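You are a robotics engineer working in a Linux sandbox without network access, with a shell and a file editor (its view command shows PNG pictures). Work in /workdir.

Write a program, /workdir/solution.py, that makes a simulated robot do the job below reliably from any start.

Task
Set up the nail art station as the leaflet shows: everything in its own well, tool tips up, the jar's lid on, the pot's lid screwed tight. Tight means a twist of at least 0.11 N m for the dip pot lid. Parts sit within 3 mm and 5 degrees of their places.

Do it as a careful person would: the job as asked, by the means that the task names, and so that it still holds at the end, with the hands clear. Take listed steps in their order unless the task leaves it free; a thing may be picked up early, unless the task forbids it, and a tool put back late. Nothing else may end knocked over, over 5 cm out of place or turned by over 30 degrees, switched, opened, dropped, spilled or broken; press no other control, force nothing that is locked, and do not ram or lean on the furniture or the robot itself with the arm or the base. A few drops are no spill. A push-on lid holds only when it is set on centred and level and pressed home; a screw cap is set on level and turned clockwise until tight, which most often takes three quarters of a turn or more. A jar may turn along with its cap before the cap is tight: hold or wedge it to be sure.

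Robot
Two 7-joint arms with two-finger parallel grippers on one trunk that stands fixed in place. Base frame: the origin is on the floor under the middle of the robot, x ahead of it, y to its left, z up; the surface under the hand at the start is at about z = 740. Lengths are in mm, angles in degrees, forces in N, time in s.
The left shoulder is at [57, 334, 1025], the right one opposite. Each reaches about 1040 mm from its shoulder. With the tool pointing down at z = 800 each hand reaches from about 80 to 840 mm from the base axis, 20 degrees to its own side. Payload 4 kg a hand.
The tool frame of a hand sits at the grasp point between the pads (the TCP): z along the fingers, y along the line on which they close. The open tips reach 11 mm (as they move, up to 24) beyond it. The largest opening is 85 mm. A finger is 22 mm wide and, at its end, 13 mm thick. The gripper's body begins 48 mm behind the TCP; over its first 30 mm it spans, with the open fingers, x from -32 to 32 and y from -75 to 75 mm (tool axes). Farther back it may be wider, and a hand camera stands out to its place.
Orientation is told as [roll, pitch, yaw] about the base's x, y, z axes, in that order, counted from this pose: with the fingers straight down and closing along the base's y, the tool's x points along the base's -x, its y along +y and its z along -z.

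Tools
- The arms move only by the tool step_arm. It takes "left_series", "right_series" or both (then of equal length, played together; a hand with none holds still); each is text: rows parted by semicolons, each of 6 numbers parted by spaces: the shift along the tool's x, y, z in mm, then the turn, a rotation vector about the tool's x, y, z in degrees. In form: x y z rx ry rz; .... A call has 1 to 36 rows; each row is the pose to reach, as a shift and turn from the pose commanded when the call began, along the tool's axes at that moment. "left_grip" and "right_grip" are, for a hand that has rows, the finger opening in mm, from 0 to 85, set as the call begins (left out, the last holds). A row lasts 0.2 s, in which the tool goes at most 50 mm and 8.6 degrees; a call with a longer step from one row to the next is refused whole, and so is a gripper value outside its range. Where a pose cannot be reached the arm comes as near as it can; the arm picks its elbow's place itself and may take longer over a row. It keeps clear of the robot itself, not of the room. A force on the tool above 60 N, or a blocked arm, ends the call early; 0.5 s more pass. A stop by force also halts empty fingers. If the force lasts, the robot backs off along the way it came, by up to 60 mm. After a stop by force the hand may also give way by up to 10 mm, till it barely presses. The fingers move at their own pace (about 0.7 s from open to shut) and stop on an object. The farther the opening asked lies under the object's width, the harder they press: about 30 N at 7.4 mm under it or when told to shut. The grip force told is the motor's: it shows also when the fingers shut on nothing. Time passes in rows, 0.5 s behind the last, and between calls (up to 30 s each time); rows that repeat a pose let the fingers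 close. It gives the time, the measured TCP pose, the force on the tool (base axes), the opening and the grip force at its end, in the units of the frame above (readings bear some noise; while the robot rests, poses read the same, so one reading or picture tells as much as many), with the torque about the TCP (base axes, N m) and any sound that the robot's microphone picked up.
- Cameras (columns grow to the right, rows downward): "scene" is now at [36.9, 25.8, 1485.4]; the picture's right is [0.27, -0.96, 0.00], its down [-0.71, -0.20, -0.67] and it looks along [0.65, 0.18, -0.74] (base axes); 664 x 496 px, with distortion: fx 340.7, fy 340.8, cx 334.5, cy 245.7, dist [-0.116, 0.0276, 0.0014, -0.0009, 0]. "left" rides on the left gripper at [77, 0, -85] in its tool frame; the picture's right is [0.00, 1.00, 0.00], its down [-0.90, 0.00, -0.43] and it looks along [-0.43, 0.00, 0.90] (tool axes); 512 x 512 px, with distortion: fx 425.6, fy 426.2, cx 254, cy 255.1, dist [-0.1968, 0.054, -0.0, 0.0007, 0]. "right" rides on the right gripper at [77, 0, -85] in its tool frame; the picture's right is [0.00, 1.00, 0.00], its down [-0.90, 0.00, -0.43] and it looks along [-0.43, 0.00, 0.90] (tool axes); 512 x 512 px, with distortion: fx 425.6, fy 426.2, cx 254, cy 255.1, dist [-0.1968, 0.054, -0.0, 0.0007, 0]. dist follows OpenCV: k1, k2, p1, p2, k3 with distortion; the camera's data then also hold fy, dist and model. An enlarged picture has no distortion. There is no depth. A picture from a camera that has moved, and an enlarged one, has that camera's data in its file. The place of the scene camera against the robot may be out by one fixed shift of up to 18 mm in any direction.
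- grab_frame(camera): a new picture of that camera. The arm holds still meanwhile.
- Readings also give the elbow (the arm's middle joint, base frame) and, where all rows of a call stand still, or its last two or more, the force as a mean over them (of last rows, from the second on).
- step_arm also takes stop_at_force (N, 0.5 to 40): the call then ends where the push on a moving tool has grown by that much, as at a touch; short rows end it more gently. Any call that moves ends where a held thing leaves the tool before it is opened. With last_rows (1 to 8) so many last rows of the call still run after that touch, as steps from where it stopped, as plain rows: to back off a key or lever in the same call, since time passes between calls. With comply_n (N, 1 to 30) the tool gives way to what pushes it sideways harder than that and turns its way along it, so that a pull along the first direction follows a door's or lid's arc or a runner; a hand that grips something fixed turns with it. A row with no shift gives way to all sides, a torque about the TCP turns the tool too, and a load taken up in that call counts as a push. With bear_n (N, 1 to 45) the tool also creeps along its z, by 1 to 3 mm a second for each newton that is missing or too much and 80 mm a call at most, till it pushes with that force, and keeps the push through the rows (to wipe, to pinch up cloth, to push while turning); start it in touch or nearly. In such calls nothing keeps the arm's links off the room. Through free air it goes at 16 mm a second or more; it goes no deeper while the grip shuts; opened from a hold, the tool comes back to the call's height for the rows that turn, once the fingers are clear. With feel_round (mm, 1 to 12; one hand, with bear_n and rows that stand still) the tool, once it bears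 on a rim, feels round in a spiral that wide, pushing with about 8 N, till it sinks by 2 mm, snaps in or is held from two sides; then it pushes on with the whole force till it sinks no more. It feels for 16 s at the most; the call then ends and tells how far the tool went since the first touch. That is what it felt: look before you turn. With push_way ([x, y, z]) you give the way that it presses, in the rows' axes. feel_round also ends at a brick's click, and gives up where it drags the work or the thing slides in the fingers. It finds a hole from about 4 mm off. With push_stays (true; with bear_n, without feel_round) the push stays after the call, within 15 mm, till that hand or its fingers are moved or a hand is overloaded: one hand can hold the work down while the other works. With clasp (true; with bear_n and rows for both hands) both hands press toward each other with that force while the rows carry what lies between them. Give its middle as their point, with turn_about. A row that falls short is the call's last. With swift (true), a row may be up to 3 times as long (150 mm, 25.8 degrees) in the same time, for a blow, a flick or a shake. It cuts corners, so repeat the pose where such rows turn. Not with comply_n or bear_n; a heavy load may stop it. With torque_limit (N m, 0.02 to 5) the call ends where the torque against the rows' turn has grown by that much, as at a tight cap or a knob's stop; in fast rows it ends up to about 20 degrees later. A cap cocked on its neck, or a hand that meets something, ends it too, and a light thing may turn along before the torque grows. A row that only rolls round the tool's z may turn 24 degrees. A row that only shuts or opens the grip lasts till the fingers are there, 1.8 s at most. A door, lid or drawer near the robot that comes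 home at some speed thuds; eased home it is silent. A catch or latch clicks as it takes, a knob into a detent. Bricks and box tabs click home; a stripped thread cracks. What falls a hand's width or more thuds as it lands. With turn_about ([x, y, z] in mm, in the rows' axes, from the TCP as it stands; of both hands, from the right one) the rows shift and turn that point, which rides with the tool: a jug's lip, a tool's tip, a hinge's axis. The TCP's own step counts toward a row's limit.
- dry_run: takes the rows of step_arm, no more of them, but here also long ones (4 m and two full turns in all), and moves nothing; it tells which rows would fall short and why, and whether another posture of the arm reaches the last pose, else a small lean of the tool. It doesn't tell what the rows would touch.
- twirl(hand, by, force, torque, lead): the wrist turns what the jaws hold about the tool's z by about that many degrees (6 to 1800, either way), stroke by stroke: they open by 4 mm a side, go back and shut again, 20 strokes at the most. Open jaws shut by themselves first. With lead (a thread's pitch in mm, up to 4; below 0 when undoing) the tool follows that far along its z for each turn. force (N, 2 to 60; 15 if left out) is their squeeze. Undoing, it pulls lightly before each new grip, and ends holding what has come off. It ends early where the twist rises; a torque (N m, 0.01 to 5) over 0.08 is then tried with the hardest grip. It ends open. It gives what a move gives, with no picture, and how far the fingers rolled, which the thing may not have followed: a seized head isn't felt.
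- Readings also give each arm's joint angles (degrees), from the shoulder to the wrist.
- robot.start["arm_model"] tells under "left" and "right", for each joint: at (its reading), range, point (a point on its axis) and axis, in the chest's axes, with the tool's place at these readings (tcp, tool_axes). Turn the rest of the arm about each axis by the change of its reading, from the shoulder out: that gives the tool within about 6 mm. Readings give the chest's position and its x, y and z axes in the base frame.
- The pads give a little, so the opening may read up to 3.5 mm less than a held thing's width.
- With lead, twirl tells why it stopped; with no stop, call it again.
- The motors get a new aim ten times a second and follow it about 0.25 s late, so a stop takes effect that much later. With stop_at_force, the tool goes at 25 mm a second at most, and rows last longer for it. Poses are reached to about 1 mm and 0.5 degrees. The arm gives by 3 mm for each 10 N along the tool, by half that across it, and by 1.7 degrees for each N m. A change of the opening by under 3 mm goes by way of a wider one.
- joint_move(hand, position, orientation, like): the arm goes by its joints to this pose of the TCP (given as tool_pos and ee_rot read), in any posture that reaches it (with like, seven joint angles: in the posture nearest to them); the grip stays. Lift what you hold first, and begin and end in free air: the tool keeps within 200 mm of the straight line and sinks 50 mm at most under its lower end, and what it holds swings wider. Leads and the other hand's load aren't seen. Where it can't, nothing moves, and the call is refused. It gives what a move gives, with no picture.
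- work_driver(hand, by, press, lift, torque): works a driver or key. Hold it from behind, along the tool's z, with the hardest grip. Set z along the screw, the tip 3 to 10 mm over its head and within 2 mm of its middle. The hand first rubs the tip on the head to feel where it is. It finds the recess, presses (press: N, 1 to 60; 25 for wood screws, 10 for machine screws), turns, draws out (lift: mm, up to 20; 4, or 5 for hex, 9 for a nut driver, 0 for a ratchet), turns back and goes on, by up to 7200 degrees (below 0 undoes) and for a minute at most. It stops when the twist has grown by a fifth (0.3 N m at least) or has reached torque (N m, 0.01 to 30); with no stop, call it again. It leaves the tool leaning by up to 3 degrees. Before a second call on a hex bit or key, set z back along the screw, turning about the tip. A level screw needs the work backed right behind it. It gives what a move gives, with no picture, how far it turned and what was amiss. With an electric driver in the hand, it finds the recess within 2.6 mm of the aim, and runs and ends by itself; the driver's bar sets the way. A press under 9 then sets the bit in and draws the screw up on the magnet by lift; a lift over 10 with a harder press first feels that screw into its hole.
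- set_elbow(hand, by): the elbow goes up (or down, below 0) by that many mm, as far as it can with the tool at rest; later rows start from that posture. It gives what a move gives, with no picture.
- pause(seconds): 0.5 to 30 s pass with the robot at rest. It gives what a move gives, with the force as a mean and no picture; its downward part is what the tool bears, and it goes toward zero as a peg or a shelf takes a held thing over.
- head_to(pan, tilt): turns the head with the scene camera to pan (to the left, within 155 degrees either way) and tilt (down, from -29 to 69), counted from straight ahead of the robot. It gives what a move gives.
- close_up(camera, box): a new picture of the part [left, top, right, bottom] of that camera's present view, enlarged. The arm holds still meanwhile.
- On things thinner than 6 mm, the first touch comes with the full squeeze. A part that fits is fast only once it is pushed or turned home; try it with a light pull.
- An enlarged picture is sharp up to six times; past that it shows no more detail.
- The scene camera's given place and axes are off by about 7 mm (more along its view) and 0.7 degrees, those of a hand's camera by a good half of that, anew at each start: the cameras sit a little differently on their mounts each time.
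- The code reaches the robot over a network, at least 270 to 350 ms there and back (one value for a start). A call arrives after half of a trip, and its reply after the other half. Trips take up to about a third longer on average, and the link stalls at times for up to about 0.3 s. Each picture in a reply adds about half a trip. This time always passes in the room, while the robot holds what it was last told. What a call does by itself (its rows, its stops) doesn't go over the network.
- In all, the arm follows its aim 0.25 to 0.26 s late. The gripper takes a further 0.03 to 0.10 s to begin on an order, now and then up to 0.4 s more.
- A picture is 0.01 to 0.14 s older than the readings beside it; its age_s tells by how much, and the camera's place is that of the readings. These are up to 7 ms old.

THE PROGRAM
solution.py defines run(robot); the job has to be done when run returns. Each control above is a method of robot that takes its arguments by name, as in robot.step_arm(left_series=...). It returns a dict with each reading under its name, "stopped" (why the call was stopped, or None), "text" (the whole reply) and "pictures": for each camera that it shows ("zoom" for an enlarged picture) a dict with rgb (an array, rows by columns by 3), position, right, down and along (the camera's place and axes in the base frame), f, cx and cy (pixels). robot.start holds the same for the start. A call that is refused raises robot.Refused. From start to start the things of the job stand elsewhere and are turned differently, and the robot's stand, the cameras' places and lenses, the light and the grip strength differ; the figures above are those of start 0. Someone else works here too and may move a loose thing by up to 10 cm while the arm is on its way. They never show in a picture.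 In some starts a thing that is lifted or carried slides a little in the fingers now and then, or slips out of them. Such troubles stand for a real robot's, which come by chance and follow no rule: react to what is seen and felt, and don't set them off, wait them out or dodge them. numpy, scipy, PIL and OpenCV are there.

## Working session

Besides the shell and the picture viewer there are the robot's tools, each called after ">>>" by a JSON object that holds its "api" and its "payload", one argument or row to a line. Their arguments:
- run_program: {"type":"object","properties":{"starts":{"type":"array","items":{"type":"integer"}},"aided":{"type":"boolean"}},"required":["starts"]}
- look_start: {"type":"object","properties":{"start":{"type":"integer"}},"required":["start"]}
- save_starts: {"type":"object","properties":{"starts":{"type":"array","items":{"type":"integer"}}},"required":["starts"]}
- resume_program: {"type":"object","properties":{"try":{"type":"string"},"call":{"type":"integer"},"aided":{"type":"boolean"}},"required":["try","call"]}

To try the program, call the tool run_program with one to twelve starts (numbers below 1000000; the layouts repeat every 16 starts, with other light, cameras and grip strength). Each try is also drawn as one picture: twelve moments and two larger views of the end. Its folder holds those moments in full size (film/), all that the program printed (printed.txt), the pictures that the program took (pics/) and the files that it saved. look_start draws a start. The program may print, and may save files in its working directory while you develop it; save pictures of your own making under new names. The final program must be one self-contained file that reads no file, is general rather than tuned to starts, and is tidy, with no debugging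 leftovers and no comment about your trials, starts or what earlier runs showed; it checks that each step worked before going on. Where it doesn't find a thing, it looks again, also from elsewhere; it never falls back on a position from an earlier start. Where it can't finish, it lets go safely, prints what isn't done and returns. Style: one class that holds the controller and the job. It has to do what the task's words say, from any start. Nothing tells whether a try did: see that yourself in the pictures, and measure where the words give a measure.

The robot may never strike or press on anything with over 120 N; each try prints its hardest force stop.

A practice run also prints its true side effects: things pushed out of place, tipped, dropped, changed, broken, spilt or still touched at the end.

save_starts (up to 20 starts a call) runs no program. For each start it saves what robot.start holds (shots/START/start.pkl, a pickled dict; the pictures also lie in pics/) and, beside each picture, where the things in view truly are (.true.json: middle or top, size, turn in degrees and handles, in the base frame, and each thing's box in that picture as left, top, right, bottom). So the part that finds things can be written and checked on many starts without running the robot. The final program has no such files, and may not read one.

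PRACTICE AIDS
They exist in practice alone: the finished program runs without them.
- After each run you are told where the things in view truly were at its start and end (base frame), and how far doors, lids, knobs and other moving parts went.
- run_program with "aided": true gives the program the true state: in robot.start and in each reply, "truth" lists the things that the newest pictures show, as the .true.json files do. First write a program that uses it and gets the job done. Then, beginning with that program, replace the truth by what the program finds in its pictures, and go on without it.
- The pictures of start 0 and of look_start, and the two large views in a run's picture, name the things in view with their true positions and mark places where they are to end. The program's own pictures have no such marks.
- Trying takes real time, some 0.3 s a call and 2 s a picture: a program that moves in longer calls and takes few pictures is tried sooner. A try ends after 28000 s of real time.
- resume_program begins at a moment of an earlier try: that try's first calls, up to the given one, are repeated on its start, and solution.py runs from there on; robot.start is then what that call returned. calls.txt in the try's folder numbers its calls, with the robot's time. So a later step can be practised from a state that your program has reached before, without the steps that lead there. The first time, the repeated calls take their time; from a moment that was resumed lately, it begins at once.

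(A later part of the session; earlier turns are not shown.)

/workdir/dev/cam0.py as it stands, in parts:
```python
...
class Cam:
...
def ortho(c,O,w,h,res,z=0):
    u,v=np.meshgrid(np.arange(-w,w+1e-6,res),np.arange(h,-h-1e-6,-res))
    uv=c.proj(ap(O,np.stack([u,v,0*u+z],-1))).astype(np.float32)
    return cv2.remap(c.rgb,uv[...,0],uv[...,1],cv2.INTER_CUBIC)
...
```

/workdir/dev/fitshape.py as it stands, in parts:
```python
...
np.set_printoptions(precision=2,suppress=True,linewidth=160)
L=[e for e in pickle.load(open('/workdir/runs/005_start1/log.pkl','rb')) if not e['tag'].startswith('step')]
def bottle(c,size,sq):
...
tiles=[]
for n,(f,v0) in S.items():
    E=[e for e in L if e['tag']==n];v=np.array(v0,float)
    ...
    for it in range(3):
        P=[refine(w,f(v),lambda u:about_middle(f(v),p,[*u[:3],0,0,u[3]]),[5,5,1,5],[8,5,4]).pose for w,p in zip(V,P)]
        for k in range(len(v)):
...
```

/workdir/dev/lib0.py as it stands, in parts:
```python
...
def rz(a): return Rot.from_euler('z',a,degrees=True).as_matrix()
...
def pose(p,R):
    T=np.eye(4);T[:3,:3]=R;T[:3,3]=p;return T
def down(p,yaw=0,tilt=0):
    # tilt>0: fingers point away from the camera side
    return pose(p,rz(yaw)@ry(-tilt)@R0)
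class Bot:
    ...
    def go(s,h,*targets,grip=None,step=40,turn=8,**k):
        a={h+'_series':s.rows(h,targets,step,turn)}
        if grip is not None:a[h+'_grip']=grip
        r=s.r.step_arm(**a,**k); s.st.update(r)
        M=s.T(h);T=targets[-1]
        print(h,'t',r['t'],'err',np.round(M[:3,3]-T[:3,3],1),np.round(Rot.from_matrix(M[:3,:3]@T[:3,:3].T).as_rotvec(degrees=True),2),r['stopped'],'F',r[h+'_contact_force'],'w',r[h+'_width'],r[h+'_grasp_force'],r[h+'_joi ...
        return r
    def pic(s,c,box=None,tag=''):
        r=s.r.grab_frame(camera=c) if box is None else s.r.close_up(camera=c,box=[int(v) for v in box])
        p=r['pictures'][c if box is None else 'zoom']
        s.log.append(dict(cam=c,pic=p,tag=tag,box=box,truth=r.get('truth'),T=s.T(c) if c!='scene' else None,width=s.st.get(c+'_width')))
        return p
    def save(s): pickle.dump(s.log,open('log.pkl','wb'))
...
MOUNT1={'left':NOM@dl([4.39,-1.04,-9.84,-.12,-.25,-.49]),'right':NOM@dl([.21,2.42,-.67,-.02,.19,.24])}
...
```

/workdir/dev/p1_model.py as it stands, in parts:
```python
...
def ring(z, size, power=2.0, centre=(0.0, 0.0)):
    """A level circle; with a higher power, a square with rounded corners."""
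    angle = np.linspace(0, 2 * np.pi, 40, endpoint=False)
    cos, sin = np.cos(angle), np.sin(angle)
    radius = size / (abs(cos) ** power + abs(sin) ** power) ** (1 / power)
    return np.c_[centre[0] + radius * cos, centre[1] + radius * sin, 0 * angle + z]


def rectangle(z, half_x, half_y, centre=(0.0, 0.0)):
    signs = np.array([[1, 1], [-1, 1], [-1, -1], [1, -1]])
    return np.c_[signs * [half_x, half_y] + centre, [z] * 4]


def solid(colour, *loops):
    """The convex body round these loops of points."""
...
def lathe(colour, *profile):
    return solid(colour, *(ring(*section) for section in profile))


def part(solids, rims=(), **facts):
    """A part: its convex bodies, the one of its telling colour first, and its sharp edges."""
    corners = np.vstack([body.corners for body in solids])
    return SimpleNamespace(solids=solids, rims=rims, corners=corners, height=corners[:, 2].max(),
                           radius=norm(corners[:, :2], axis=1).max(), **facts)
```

View /workdir/dev/a.png

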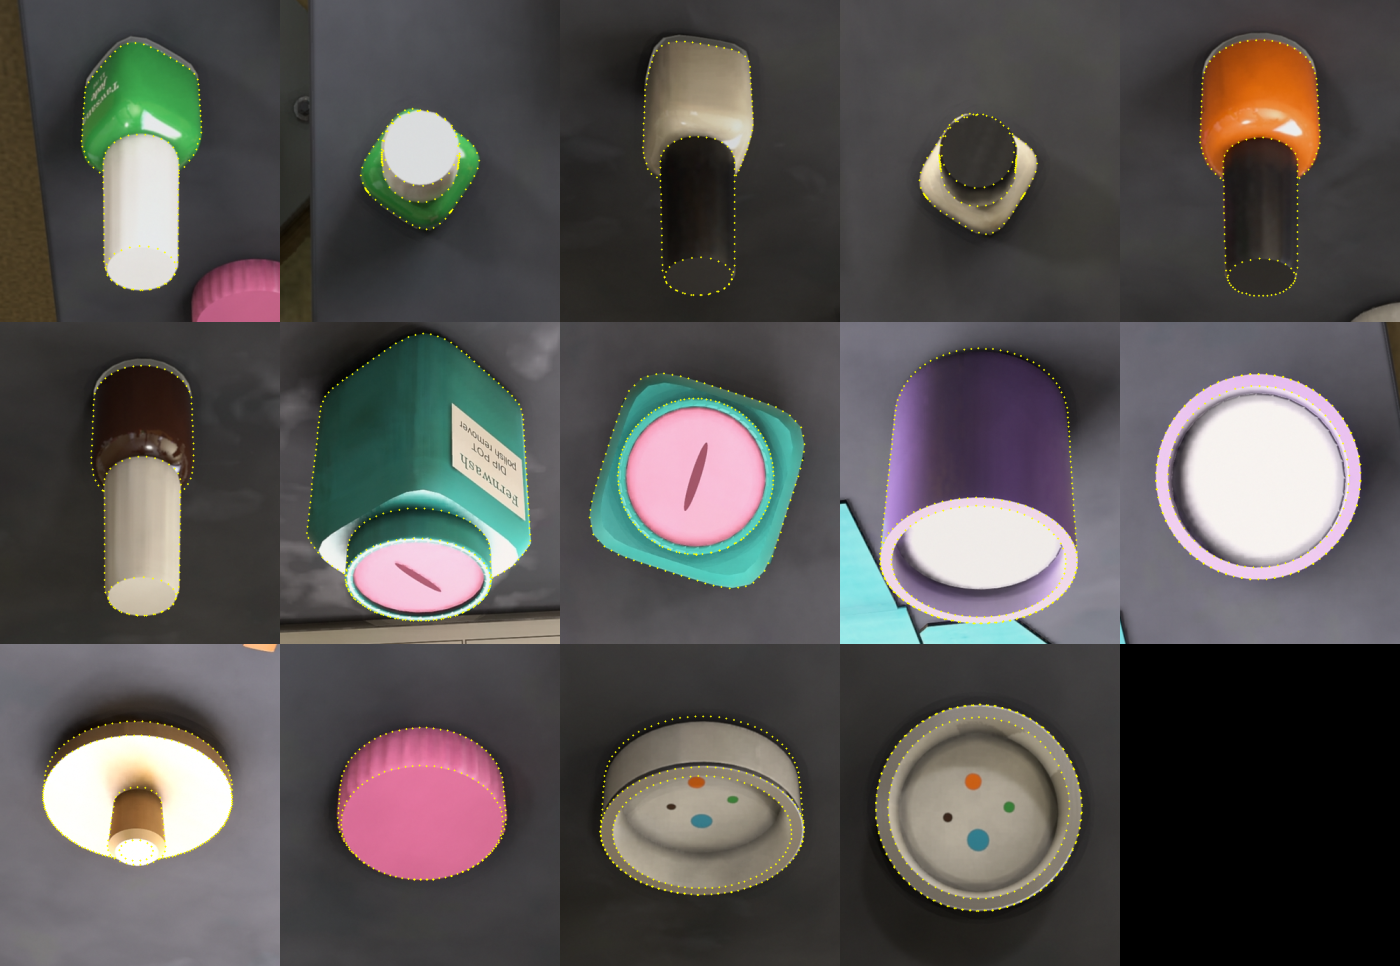

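```bash
cd /workdir/dev; sed -i 's/\[5,5,1,5\]/[5,5,.02,5]/; s/^for n,(f,v0) in S.items():/for n,(f,v0) in list(S.items())[4:]:/' fitshape.py
sed -i "s/^'mixing saucer'.*/'mixing saucer':(lambda v:part([lathe('cream',(v[1],v[0]),(v[3],v[0]))],[ring(v[3],v[0]),ring(v[3],v[2])]),[28.2,3,24.8,18]),/" fitshape.py; python3 fitshape.py
cat > t6.py <<'E'
from cam0 import *
from lib0 import MOUNT1
L=[e for e in pickle.load(open('/workdir/runs/005_start1/log.pkl','rb')) if not e['tag'].startswith('step')]
def draw(j,O,w,h,k):
    e=L[j];c=Cam(e['pic']);c.T=e['T']@MOUNT1[e['cam']]
    im=ortho(c,O,w,h,1/k).copy()
    for y in range(-h//10*10,h,10): cv2.line(im,(0,k*(h-y)),(2*k*w,k*(h-y)),(150,150,0),1);cv2.putText(im,str(y),(0,k*(h-y)-2),0,.4,(255,255,0))
    for x in range(-w//10*10,w,10): cv2.line(im,(k*(w+x),0),(k*(w+x),2*k*h),(150,150,0),1);cv2.putText(im,str(x),(k*(w+x),12),0,.4,(255,255,0))
    return im
a=draw(14,pose([430,318,758],rz(-74+90)),90,60,5);b=draw(15,pose([430,318,758],rz(-74+90)),90,60,5)
c=draw(3,pose([582.6,-281.2,744],rz(25)),30,30,10);d=draw(2,pose([582.6,-281.2,744],rz(25)),30,30,10)
cv2.imwrite('a.png',np.vstack([np.hstack([a,c]),np.hstack([b,d])])[...,::-1])
E
python3 t6.py
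```

```text
dip pot [ 5.15 24.15  1.6  50.95 54.4  22.5  19.45 63.5  17.5 ] 0.46 [array([626.82, 231.32, 740.  ,  42.43]), array([626.24, 230.59, 740.01,  42.47])] [626.0, 231.0, 772.0] 42.0
wipes jar [25.15  1.15 23.15] 0.92 [array([ 346.99,  449.18,  740.01, -178.67]), array([ 346.91,  449.06,  740.01, -176.72])] [347.0, 449.0, 769.0] -177.0
wipes jar lid [ 7.4 12.6  6.6 28.8  8.   5.7] 0.35 [array([559.09, 382.54, 740.  ,  79.46])] [559.0, 383.0, 755.0] 81.0
dip pot lid [23.95 12.05 22.75] 0.33 [array([ 378.59, -252.93,  740.01,  121.3 ])] [378.0, -253.0, 747.0] 118.0
mixing saucer [28.35  2.05 24.95 18.15] 0.3 [array([ 582.86, -280.4 ,  740.01,   22.55]), array([ 582.6 , -281.21,  740.  ,   25.09])] [582.0, -281.0, 749.0] 25.0
```

View /workdir/dev/a.png

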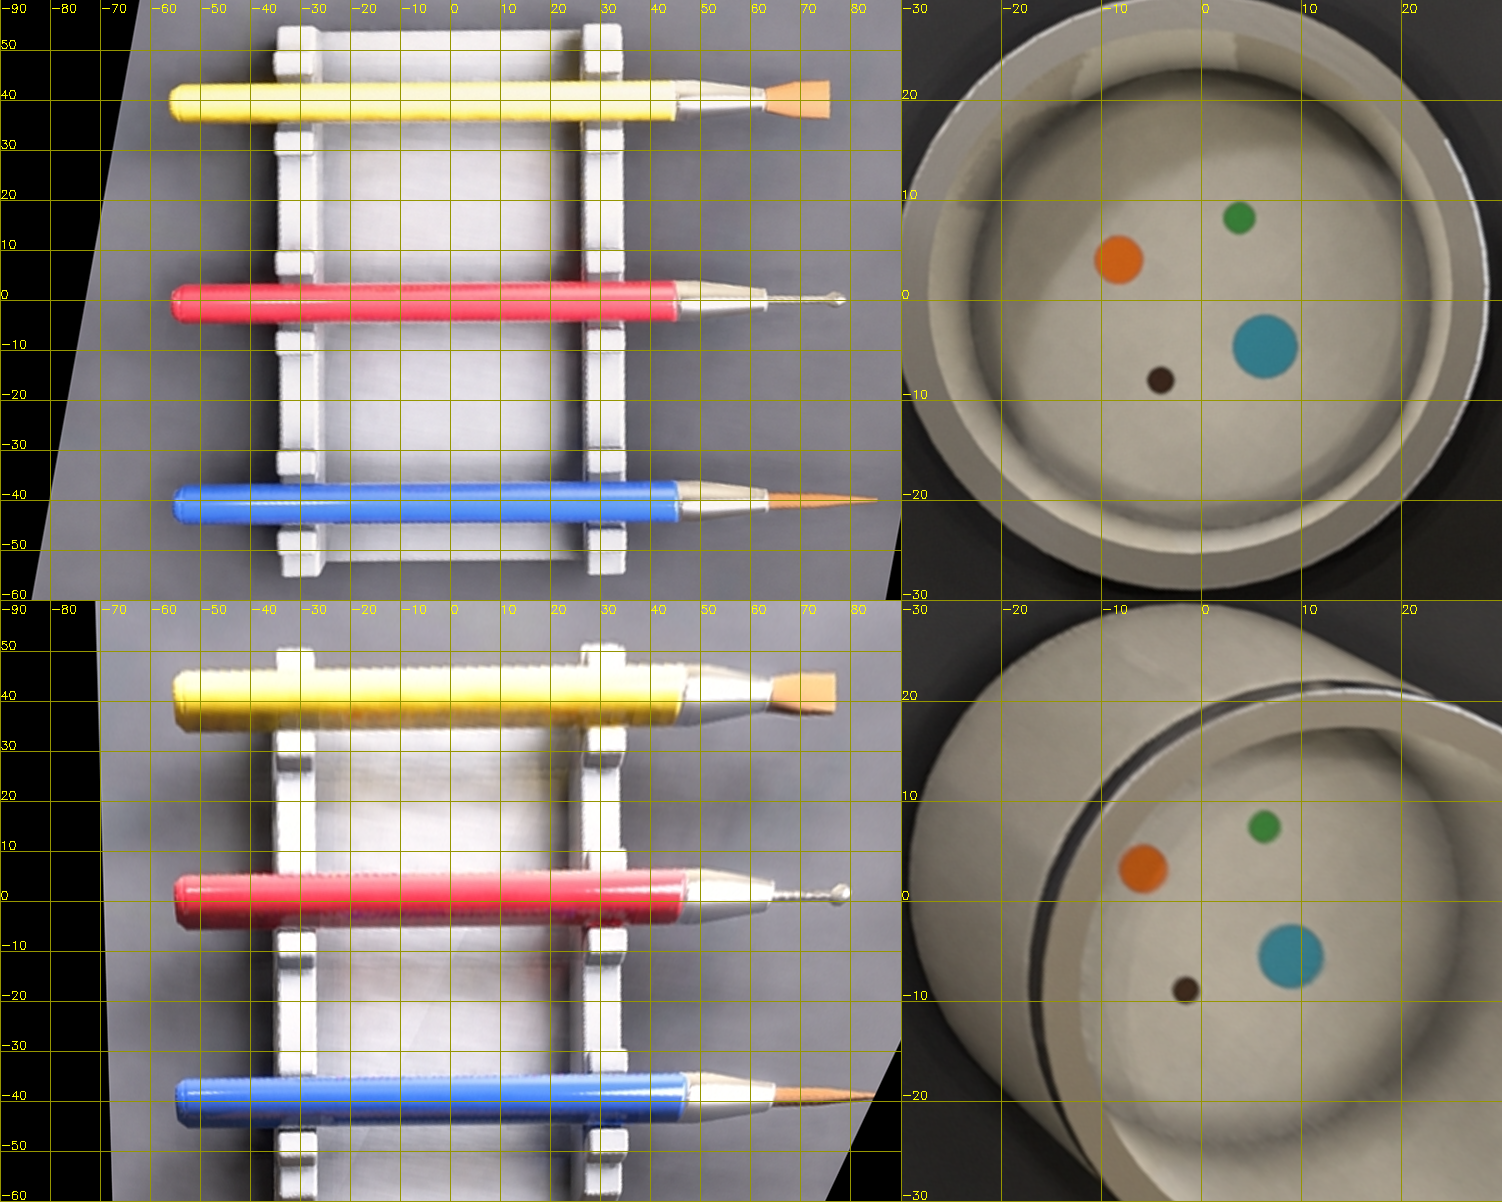

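```bash
cd /workdir
cat > dev/p2_parts.py <<'E'
# ------------------------------------------------------------------------------- the station

DESK = 740.0        # the desk's height until it has been felt
TOP = 34.0          # the organiser's height
WELLS = {           # middle, half size and depth of each well in the organiser's frame
    "jar": (-32.3, 40.4, 27.2, 20), "pot": (-110.0, 40.4, 26.3, 22),
    "saucer": (107.3, -39.8, 29.2, 9), "cocoa": (39.6, -41.6, 16.2, 20),
    "jade": (-12.4, -41.5, 16.3, 20), "ivory": (-64.4, -41.5, 16.3, 20),
    "amber": (-118.0, -41.5, 18.7, 20), "flat brush": (119.6, 45.2, 4.9, 26),
    "striping brush": (79.6, 45.2, 4.9, 26), "marbling tool": (39.6, 45.2, 4.9, 26),
}
ORGANISER = part(
    [solid("wood", rectangle(0, 150, 80), rectangle(TOP, 150, 80))],
    [rectangle(TOP, size, size, (x, y)) if name in ("pot", "jade", "ivory") else ring(TOP, size, 2, (x, y))
     for name, (x, y, size, _) in WELLS.items()])


def bottle(colour, cap, size, power):
    body = lathe(colour, (4, size, power), (27.5, size, power), (33, size - 1.4, power), (36.4, 11.5))
    return part([body, lathe(cap, (36.4, 10.85), (73, 9.7), (76, 9))], [ring(76, 9)],
                tips=43, width=21, period=90 if power > 2 else None, waist=17, girth=2 * size)


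def tool(colour, length):
    return part([lathe(colour, (0, 3.2), (1.5, 4), (100, 4)), lathe(None, (100, 3.8), (118, 2.3))],
                tips=77, width=8, period=None, waist=45, girth=8, length=length)


# tips: how far above its underside a part is gripped, and width: how wide it is there.
# waist and girth: the same for a part that lies on its side.
# period: the turn after which it looks the same in the leaflet (None: any turn).
PARTS = {
    "jar": part([lathe("purple", (0, 25.3), (1.2, 26), (58, 26))], [ring(58, 26), ring(58, 23.1)],
                tips=34, width=52, period=None, waist=14, girth=52),
    "pot": part([lathe("teal", (0, 24.1, 5), (1.6, 25, 5), (50.5, 25, 5), (54.4, 22.4, 5)),
                 lathe("teal", (54.4, 19.4), (64, 19.4))], [ring(64, 19.4), ring(63.5, 17.5)],
                tips=32, width=50, period=360, waist=14, girth=50),
    "jar lid": part([lathe("beech", (7.4, 27), (12.7, 27)), lathe("beech", (12.7, 6.7), (28.5, 8), (30, 5.7))],
                    [ring(12.7, 27)], tips=16.5, width=16, period=None),
    "pot lid": part([lathe("pink", (0, 23.8), (12.3, 23.8), (14, 22.7))], [ring(14, 22.7)],
                    tips=3.5, width=47, period=None),
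    "saucer": part([lathe("cream", (2, 28.3), (18, 28.3))], [ring(18, 28.3), ring(18, 24.9)],
                   tips=11, width=56, period=360),
    "cocoa": bottle("brown", "white", 15, 2),
    "jade": bottle("green", "white", 15, 4.1),
    "ivory": bottle("cream", "black", 15, 4.1),
    "amber": bottle("orange", "black", 17.5, 2),
    "flat brush": tool("yellow", 131),
    "striping brush": tool("blue", 140),
    "marbling tool": tool("red", 134),
}
E
cat > solution.py <<'E'
import sys; sys.path.insert(0,'/workdir/dev')
from lib0 import *
def run(robot):
    b=Bot(robot)
    b.go('left',down([380,540,1060],70)); b.go('right',down([380,-540,1060],-70))
    r=robot.head_to(pan=2,tilt=50); b.st.update(r)
    b.pic('scene',tag='wide')
    for box in ([70,160,330,355],[200,160,460,355],[330,160,590,355]): b.pic('scene',box=box,tag='survey')
    t={a['name']:a for a in b.log[0]['truth']}
    if 'station leaflet' in t: b.pic('scene',box=t['station leaflet']['box'],tag='leaflet')
    b.save()
    if abs(robot.start['left_tool_pos'][0]-492.8)<.2:
        r=robot.dry_run(left_series='0 0 100 0 0 0;-300 0 100 0 0 0;-900 0 100 0 0 0;0 0 0 0 0 170;0 0 0 0 0 -20');print({k:v for k,v in r.items() if k!='truth'})
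        r=robot.dry_run(left_series='0 0 100 0 0 0');print({k:v for k,v in r.items() if k!='truth'})
E
cat > dev/clean.sh <<'E'
true
E
```

```text
(no output)
```

>>> {"api": "run_program", "payload": {
  "starts": [1,8,12,14],
  "aided": true
}}

```text
start 1: the program ran to its end; ended at 11 s after 9 calls; force stops 0; side effects: none; picture: runs/008_start1/film.png
truly, at the start (base frame, mm): desk organiser middle [459.0, 51.0, 757.0], turned -85.0 degrees; amber polish bottle middle [448.0, -176.0, 778.0], turned -53.0 degrees; ivory polish bottle middle [623.0, -73.0, 778.0], turned 147.0 degrees; jade polish bottle middle [334.0, -141.0, 778.0], turned -125.0 degrees; cocoa polish bottle middle [631.0, -165.0, 778.0], turned 76.0 degrees; mixing saucer middle [582.0, -281.0, 749.0], turned 25.0 degrees; dip pot middle [626.0, 231.0, 772.0], turned 42.0 degrees; wipes jar middle [347.0, 449.0, 769.0], turned -177.0 degrees; wipes jar lid middle [559.0, 383.0, 755.0], turned 81.0 degrees; marbling tool middle [442.0, 321.0, 758.0], turned -74.0 degrees; striping brush middle [456.0, 283.0, 758.0], turned -74.0 degrees; flat brush middle [429.0, 359.0, 758.0], turned -74.0 degrees; dip pot lid middle [378.0, -253.0, 747.0], turned 118.0 degrees; brush rest middle [430.0, 318.0, 749.0], turned -74.0 degrees; teal mailer right inner wall middle [443.0, 505.0, 741.0], turned to -0.0 degrees (shut 90.0, open 0.0); station leaflet middle [847.0, 157.0, 873.0], turned -84.0 degrees
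truly, at the end (base frame, mm): desk organiser middle [459.0, 51.0, 757.0], turned -85.0 degrees; amber polish bottle middle [448.0, -176.0, 778.0], turned -53.0 degrees; ivory polish bottle middle [623.0, -73.0, 778.0], turned 147.0 degrees; jade polish bottle middle [334.0, -141.0, 778.0], turned -125.0 degrees; cocoa polish bottle middle [631.0, -165.0, 778.0], turned 76.0 degrees; mixing saucer middle [582.0, -281.0, 749.0], turned 25.0 degrees; dip pot middle [626.0, 231.0, 772.0], turned 42.0 degrees; wipes jar middle [347.0, 449.0, 769.0], turned -177.0 degrees; wipes jar lid middle [559.0, 383.0, 755.0], turned 81.0 degrees; marbling tool middle [442.0, 321.0, 758.0], turned -74.0 degrees; striping brush middle [456.0, 283.0, 758.0], turned -74.0 degrees; flat brush middle [429.0, 359.0, 758.0], turned -74.0 degrees; dip pot lid middle [378.0, -253.0, 747.0], turned 118.0 degrees; wrist rest middle [383.0, -520.0, 757.0], turned -92.0 degrees; teal mailer right front ear middle [365.0, 574.0, 741.0], turned to -0.0 degrees (shut 90.0, open 0.0); teal mailer right wall top middle [443.0, 535.0, 741.0], turned to -0.0 degrees (shut 90.0, open 0.0)
truly, parts that move: teal mailer right inner wall turns from 90 (shut) to 0 (open) degrees: -0 at the start, -0 to -0 on the way, -0 at the end; teal mailer right front ear turns from 90 (shut) to 0 (open) degrees: -0 at the start, -0 to -0 on the way, -0 at the end; teal mailer right wall top turns from 90 (shut) to 0 (open) degrees: -0 at the start, -0 to -0 on the way, -0 at the end; teal mailer right outer wall turns from 90 (shut) to 0 (open) degrees: -0 at the start, -0 to -0 on the way, -0 at the end
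left t 3.3 err [ 1.7 -0.3  2.6] [0.16 0.15 0.  ] None F [0.0, 0.4, -0.2] w 85.1 0.0 [-38.8, 10.7, -6.9, 91.5, 1.5, 77.8, 141.6] [30.0, -330.0]
right t 6.7 err [ 0.7 -0.6 -0.8] [-0.13  0.06 -0.  ] None F [0.3, 0.2, 0.2] w 85.2 0.0 [-29.9, 10.5, 4.3, 92.4, -0.7, 77.2, 144.2] [330.0, -30.0]
{'stopped': None, 'text': 'left hand would fall short: row 3, 4, 5 (row 3: joint 4 at its end (1 is at the shoulder); short by 550.0 mm and 0.0 degrees; another posture of the arm reaches the last pose)', 'left hand would fall short': 'row 3, 4, 5 (row 3: joint 4 at its end (1 is at the shoulder); short by 550.0 mm and 0.0 degrees; another posture of the arm reaches the last pose)', 'pictures': {}}
{'stopped': None, 'text': 'every row is in reach', 'every row is in reach': '', 'pictures': {}}

start 8: the program ran to its end; ended at 9 s after 7 calls; force stops 0; side effects: none; picture: runs/008_start8/film.png
truly, at the start (base frame, mm): desk organiser middle [517.0, 100.0, 757.0], turned 0.0 degrees; amber polish bottle middle [383.0, -105.0, 778.0], turned 163.0 degrees; ivory polish bottle middle [567.0, -58.0, 778.0], turned 36.0 degrees; jade polish bottle middle [652.0, -161.0, 778.0], turned -123.0 degrees; cocoa polish bottle middle [505.0, -233.0, 778.0], turned 92.0 degrees; mixing saucer middle [486.0, -158.0, 749.0], turned 24.0 degrees; dip pot middle [682.0, 277.0, 772.0], turned 38.0 degrees; wipes jar middle [852.0, 305.0, 769.0], turned 9.0 degrees; wipes jar lid middle [582.0, 403.0, 755.0], turned 10.0 degrees; marbling tool middle [429.0, 305.0, 758.0], turned -85.0 degrees; striping brush middle [436.0, 266.0, 758.0], turned -85.0 degrees; flat brush middle [423.0, 345.0, 758.0], turned -85.0 degrees; dip pot lid middle [612.0, -258.0, 747.0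], turned 119.0 degrees; brush rest middle [417.0, 304.0, 749.0], turned -85.0 degrees; teal mailer right inner wall middle [493.0, 504.0, 741.0], turned to -0.0 degrees (shut 90.0, open 0.0); teal mailer right wall top middle [493.0, 535.0, 741.0], turned to -0.0 degrees (shut 90.0, open 0.0)
truly, at the end (base frame, mm): desk organiser middle [517.0, 100.0, 757.0], turned 0.0 degrees; amber polish bottle middle [383.0, -105.0, 778.0], turned 163.0 degrees; ivory polish bottle middle [567.0, -58.0, 778.0], turned 36.0 degrees; jade polish bottle middle [652.0, -161.0, 778.0], turned -123.0 degrees; cocoa polish bottle middle [505.0, -233.0, 778.0], turned 92.0 degrees; mixing saucer middle [486.0, -158.0, 749.0], turned 24.0 degrees; dip pot middle [682.0, 277.0, 772.0], turned 38.0 degrees; wipes jar middle [852.0, 305.0, 769.0], turned 9.0 degrees; wipes jar lid middle [582.0, 403.0, 755.0], turned 10.0 degrees; marbling tool middle [429.0, 305.0, 758.0], turned -85.0 degrees; striping brush middle [436.0, 266.0, 758.0], turned -85.0 degrees; flat brush middle [423.0, 345.0, 758.0], turned -85.0 degrees; dip pot lid middle [612.0, -258.0, 747.0], turned 119.0 degrees; wrist rest middle [433.0, -520.0, 757.0], turned -92.0 degrees; teal mailer right front ear middle [415.0, 574.0, 741.0], turned to -0.0 degrees (shut 90.0, open 0.0); teal mailer right wall top middle [493.0, 535.0, 741.0], turned to -0.0 degrees (shut 90.0, open 0.0)
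truly, parts that move: teal mailer right inner wall turns from 90 (shut) to 0 (open) degrees: -0 at the start, -0 to -0 on the way, -0 at the end; teal mailer right wall top turns from 90 (shut) to 0 (open) degrees: -0 at the start, -0 to -0 on the way, -0 at the end; teal mailer right front ear turns from 90 (shut) to 0 (open) degrees: -0 at the start, -0 to -0 on the way, -0 at the end; teal mailer right outer wall turns from 90 (shut) to 0 (open) degrees: -0 at the start, -0 to -0 on the way, -0 at the end
left t 2.6 err [-1.7 -0.5 -0.1] [-0.1  -0.28  0.  ] None F [0.3, 0.6, 0.7] w 85.2 0.0 [23.8, 38.8, 102.6, 94.3, -38.1, 94.5, -171.3] [360.0, -20.0]
right t 5.7 err [-1.1 -0.4  0. ] [-0.03 -0.22  0.  ] None F [0.7, -0.4, 0.6] w 84.8 0.1 [-53.8, 11.8, -24.8, 91.9, 4.9, 77.3, 138.4] [320.0, -40.0]

start 12: the program ran to its end; ended at 10 s after 7 calls; force stops 0; side effects: none; picture: runs/008_start12/film.png
truly, at the start (base frame, mm): desk organiser middle [522.0, 96.0, 757.0], turned -84.0 degrees; amber polish bottle middle [457.0, -156.0, 778.0], turned 74.0 degrees; ivory polish bottle middle [420.0, -243.0, 778.0], turned 159.0 degrees; jade polish bottle middle [620.0, -171.0, 778.0], turned 1.0 degrees; cocoa polish bottle middle [659.0, 42.0, 778.0], turned -119.0 degrees; mixing saucer middle [540.0, -133.0, 749.0], turned 96.0 degrees; dip pot middle [713.0, 210.0, 772.0], turned -145.0 degrees; wipes jar middle [709.0, 491.0, 769.0], turned -22.0 degrees; wipes jar lid middle [698.0, -111.0, 755.0], turned -134.0 degrees; marbling tool middle [528.0, 363.0, 758.0], turned -76.0 degrees; striping brush middle [541.0, 325.0, 758.0], turned -76.0 degrees; flat brush middle [517.0, 402.0, 758.0], turned -76.0 degrees; dip pot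 lid middle [825.0, -147.0, 747.0], turned 107.0 degrees; brush rest middle [517.0, 361.0, 749.0], turned -76.0 degrees; pleated filter middle [548.0, -415.0, 750.0], turned -94.0 degrees; wrist rest middle [433.0, -470.0, 757.0], turned -92.0 degrees
truly, at the end (base frame, mm): desk organiser middle [522.0, 96.0, 757.0], turned -84.0 degrees; amber polish bottle middle [457.0, -156.0, 778.0], turned 74.0 degrees; ivory polish bottle middle [420.0, -243.0, 778.0], turned 159.0 degrees; jade polish bottle middle [620.0, -171.0, 778.0], turned 1.0 degrees; cocoa polish bottle middle [659.0, 42.0, 778.0], turned -119.0 degrees; mixing saucer middle [540.0, -133.0, 749.0], turned 96.0 degrees; dip pot middle [713.0, 210.0, 772.0], turned -145.0 degrees; wipes jar middle [709.0, 491.0, 769.0], turned -22.0 degrees; wipes jar lid middle [698.0, -111.0, 755.0], turned -134.0 degrees; marbling tool middle [528.0, 363.0, 758.0], turned -76.0 degrees; striping brush middle [541.0, 325.0, 758.0], turned -76.0 degrees; flat brush middle [517.0, 402.0, 758.0], turned -76.0 degrees; dip pot lid middle [825.0, -147.0, 747.0], turned 107.0 degrees; wrist rest middle [433.0, -470.0, 757.0], turned -92.0 degrees; teal mailer right front ear middle [415.0, 624.0, 741.0], turned to -0.0 degrees (shut 90.0, open 0.0); teal mailer right inner wall middle [493.0, 554.0, 741.0], turned to -0.0 degrees (shut 90.0, open 0.0)
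truly, parts that move: teal mailer right front ear turns from 90 (shut) to 0 (open) degrees: -0 at the start, -0 to -0 on the way, -0 at the end; teal mailer right inner wall turns from 90 (shut) to 0 (open) degrees: -0 at the start, -0 to -0 on the way, -0 at the end; teal mailer right wall top turns from 90 (shut) to 0 (open) degrees: -0 at the start, -0 to -0 on the way, -0 at the end
left t 2.8 err [-0.6 -1.1  0.9] [-0.16 -0.15  0.  ] None F [-0.3, -0.9, -0.6] w 85.4 0.0 [-48.3, 11.2, -18.1, 91.8, 3.3, 77.5, 139.8] [40.0, -320.0]
right t 6.7 err [ 0.5  0.3 -0.6] [0.  0.  0.1] None F [-0.4, -0.4, 0.1] w 84.9 0.0 [-49.9, 11.6, -20.4, 91.8, 4.1, 77.3, 139.1] [320.0, -40.0]

start 14: the program ran to its end; ended at 9 s after 7 calls; force stops 0; side effects: none; picture: runs/008_start14/film.png
truly, at the start (base frame, mm): desk organiser middle [598.0, 140.0, 757.0], turned -90.0 degrees; amber polish bottle middle [465.0, 43.0, 778.0], turned 136.0 degrees; ivory polish bottle middle [592.0, -137.0, 778.0], turned 168.0 degrees; jade polish bottle middle [600.0, -72.0, 778.0], turned -99.0 degrees; cocoa polish bottle middle [717.0, 119.0, 778.0], turned -94.0 degrees; mixing saucer middle [670.0, -68.0, 749.0], turned 28.0 degrees; dip pot middle [780.0, 201.0, 772.0], turned 153.0 degrees; wipes jar middle [673.0, 522.0, 769.0], turned 157.0 degrees; wipes jar lid middle [783.0, 329.0, 755.0], turned 115.0 degrees; marbling tool middle [546.0, 414.0, 758.0], turned -88.0 degrees; striping brush middle [551.0, 374.0, 758.0], turned -88.0 degrees; flat brush middle [544.0, 454.0, 758.0], turned -88.0 degrees; dip pot lid middle [672.0, -179.0, 747.0], turned 120.0 degrees; brush rest middle [534.0, 414.0, 749.0], turned -88.0 degrees; dust collector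 case middle [583.0, -670.0, 780.0], turned -90.0 degrees; wrist rest middle [533.0, -420.0, 757.0], turned -92.0 degrees
truly, at the end (base frame, mm): desk organiser middle [598.0, 140.0, 757.0], turned -90.0 degrees; amber polish bottle middle [465.0, 43.0, 778.0], turned 136.0 degrees; ivory polish bottle middle [592.0, -137.0, 778.0], turned 168.0 degrees; jade polish bottle middle [600.0, -72.0, 778.0], turned -99.0 degrees; cocoa polish bottle middle [717.0, 119.0, 778.0], turned -94.0 degrees; mixing saucer middle [670.0, -68.0, 749.0], turned 28.0 degrees; dip pot middle [780.0, 201.0, 772.0], turned 153.0 degrees; wipes jar middle [673.0, 522.0, 769.0], turned 157.0 degrees; wipes jar lid middle [783.0, 329.0, 755.0], turned 115.0 degrees; marbling tool middle [546.0, 414.0, 758.0], turned -88.0 degrees; striping brush middle [551.0, 374.0, 758.0], turned -88.0 degrees; flat brush middle [544.0, 454.0, 758.0], turned -88.0 degrees; dip pot lid middle [672.0, -179.0, 747.0], turned 120.0 degrees; wrist rest middle [533.0, -420.0, 757.0], turned -92.0 degrees; teal mailer right front ear middle [515.0, 674.0, 741.0], turned to -0.0 degrees (shut 90.0, open 0.0); brush rest middle [534.0, 414.0, 749.0], turned -88.0 degrees
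truly, parts that move: teal mailer right front ear turns from 90 (shut) to 0 (open) degrees: -0 at the start, -0 to -0 on the way, -0 at the end
left t 2.5 err [ 1.   0.9 -0.7] [-0.03 -0.09  0.1 ] None F [-0.2, 0.1, 0.0] w 85.2 0.0 [23.3, 39.5, 102.7, 93.9, -38.6, 95.0, -171.1] [360.0, -20.0]
right t 5.4 err [-0.9  0.4  0.5] [-0.27 -0.42  0.2 ] None F [0.7, 0.4, 0.1] w 85.0 0.0 [25.1, 35.1, 98.9, 94.4, -34.9, 91.1, -175.1] [20.0, -360.0]
```

```bash
cd /workdir; ls; ls dev runs; cat dev/p1_model.py
```

```text
dev
pics
runs
shots
solution.py
start0
dev:
__pycache__
a.png
b.png
cam0.py
clean.sh
fitshape.py
lib0.py
list.py
m0.png
m1.png
m2.png
m3.png
mont.py
obs.pkl
p1_model.py
p2_parts.py
p3_vision.py
t1.py
t2.py
t3.py
t4.py
t5.py
t6.py

runs:
002_start1
003_start1
004_start1
005_start1
006_start1
007_start1
008_start1
008_start12
008_start14
008_start8
"""Sets up the nail art station as its leaflet shows.

Lengths are in mm and angles in degrees.  A pose is a 4 x 4 matrix; a part's own frame has its
origin in the middle of its underside and z along its axis.
"""
from itertools import product
from types import SimpleNamespace

import cv2
import numpy as np
from scipy.spatial import ConvexHull
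from scipy.spatial.transform import Rotation

# ---------------------------------------------------------------------------------- geometry

UP = np.array([0.0, 0.0, 1.0])
inv = np.linalg.inv
norm = np.linalg.norm


def shift(x=0.0, y=0.0, z=0.0):
    pose = np.eye(4)
    pose[:3, 3] = x, y, z
    return pose


def turn(x=0.0, y=0.0, z=0.0):
    """The turn by a rotation vector."""
    pose = np.eye(4)
    pose[:3, :3] = Rotation.from_rotvec([x, y, z], degrees=True).as_matrix()
    return pose


def step(vector):
    """The pose for a shift and a rotation vector."""
    return shift(*vector[:3]) @ turn(*vector[3:])


def vector_of(pose):
    return np.r_[pose[:3, 3], Rotation.from_matrix(pose[:3, :3]).as_rotvec(degrees=True)]


def apply(pose, points):
    return np.asarray(points, float) @ pose[:3, :3].T + pose[:3, 3]


def wrap(angle, period=360.0):
    return (angle + period / 2) % period - period / 2


def bearing(way):
    return np.degrees(np.arctan2(way[1], way[0]))


def angle_between(a, b):
    return np.degrees(np.arctan2(norm(np.cross(a, b)), np.dot(a, b)))


def ramp(value, zero, one):
    return np.clip((value - zero) / (one - zero), 0.0, 1.0)


def grid(reach, pitch):
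    """Level offsets within a circle."""
    line = np.arange(-(reach // pitch), reach // pitch + 1) * pitch
    spots = np.stack(np.meshgrid(line, line, [0.0]), -1).reshape(-1, 3)
    return spots[norm(spots, axis=1) <= reach + 1e-6]


# ------------------------------------------------------------------------------------ shapes


def ring(z, size, power=2.0, centre=(0.0, 0.0)):
    """A level circle; with a higher power, a square with rounded corners."""
    angle = np.linspace(0, 2 * np.pi, 40, endpoint=False)
    cos, sin = np.cos(angle), np.sin(angle)
    radius = size / (abs(cos) ** power + abs(sin) ** power) ** (1 / power)
    return np.c_[centre[0] + radius * cos, centre[1] + radius * sin, 0 * angle + z]


def rectangle(z, half_x, half_y, centre=(0.0, 0.0)):
    signs = np.array([[1, 1], [-1, 1], [-1, -1], [1, -1]])
    return np.c_[signs * [half_x, half_y] + centre, [z] * 4]


def solid(colour, *loops):
    """The convex body round these loops of points."""
    corners = np.vstack(loops).astype(float)
    planes = np.unique(ConvexHull(corners).equations.round(4), axis=0)
    middle = (corners.min(0) + corners.max(0)) / 2
    return SimpleNamespace(colour=colour, corners=corners, planes=planes, middle=middle,
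                           reach=norm(corners - middle, axis=1).max())


def lathe(colour, *profile):
    return solid(colour, *(ring(*section) for section in profile))


def part(solids, rims=(), **facts):
    """A part: its convex bodies, the one of its telling colour first, and its sharp edges."""
    corners = np.vstack([body.corners for body in solids])
    return SimpleNamespace(solids=solids, rims=rims, corners=corners, height=corners[:, 2].max(),
                           radius=norm(corners[:, :2], axis=1).max(), **facts)
```

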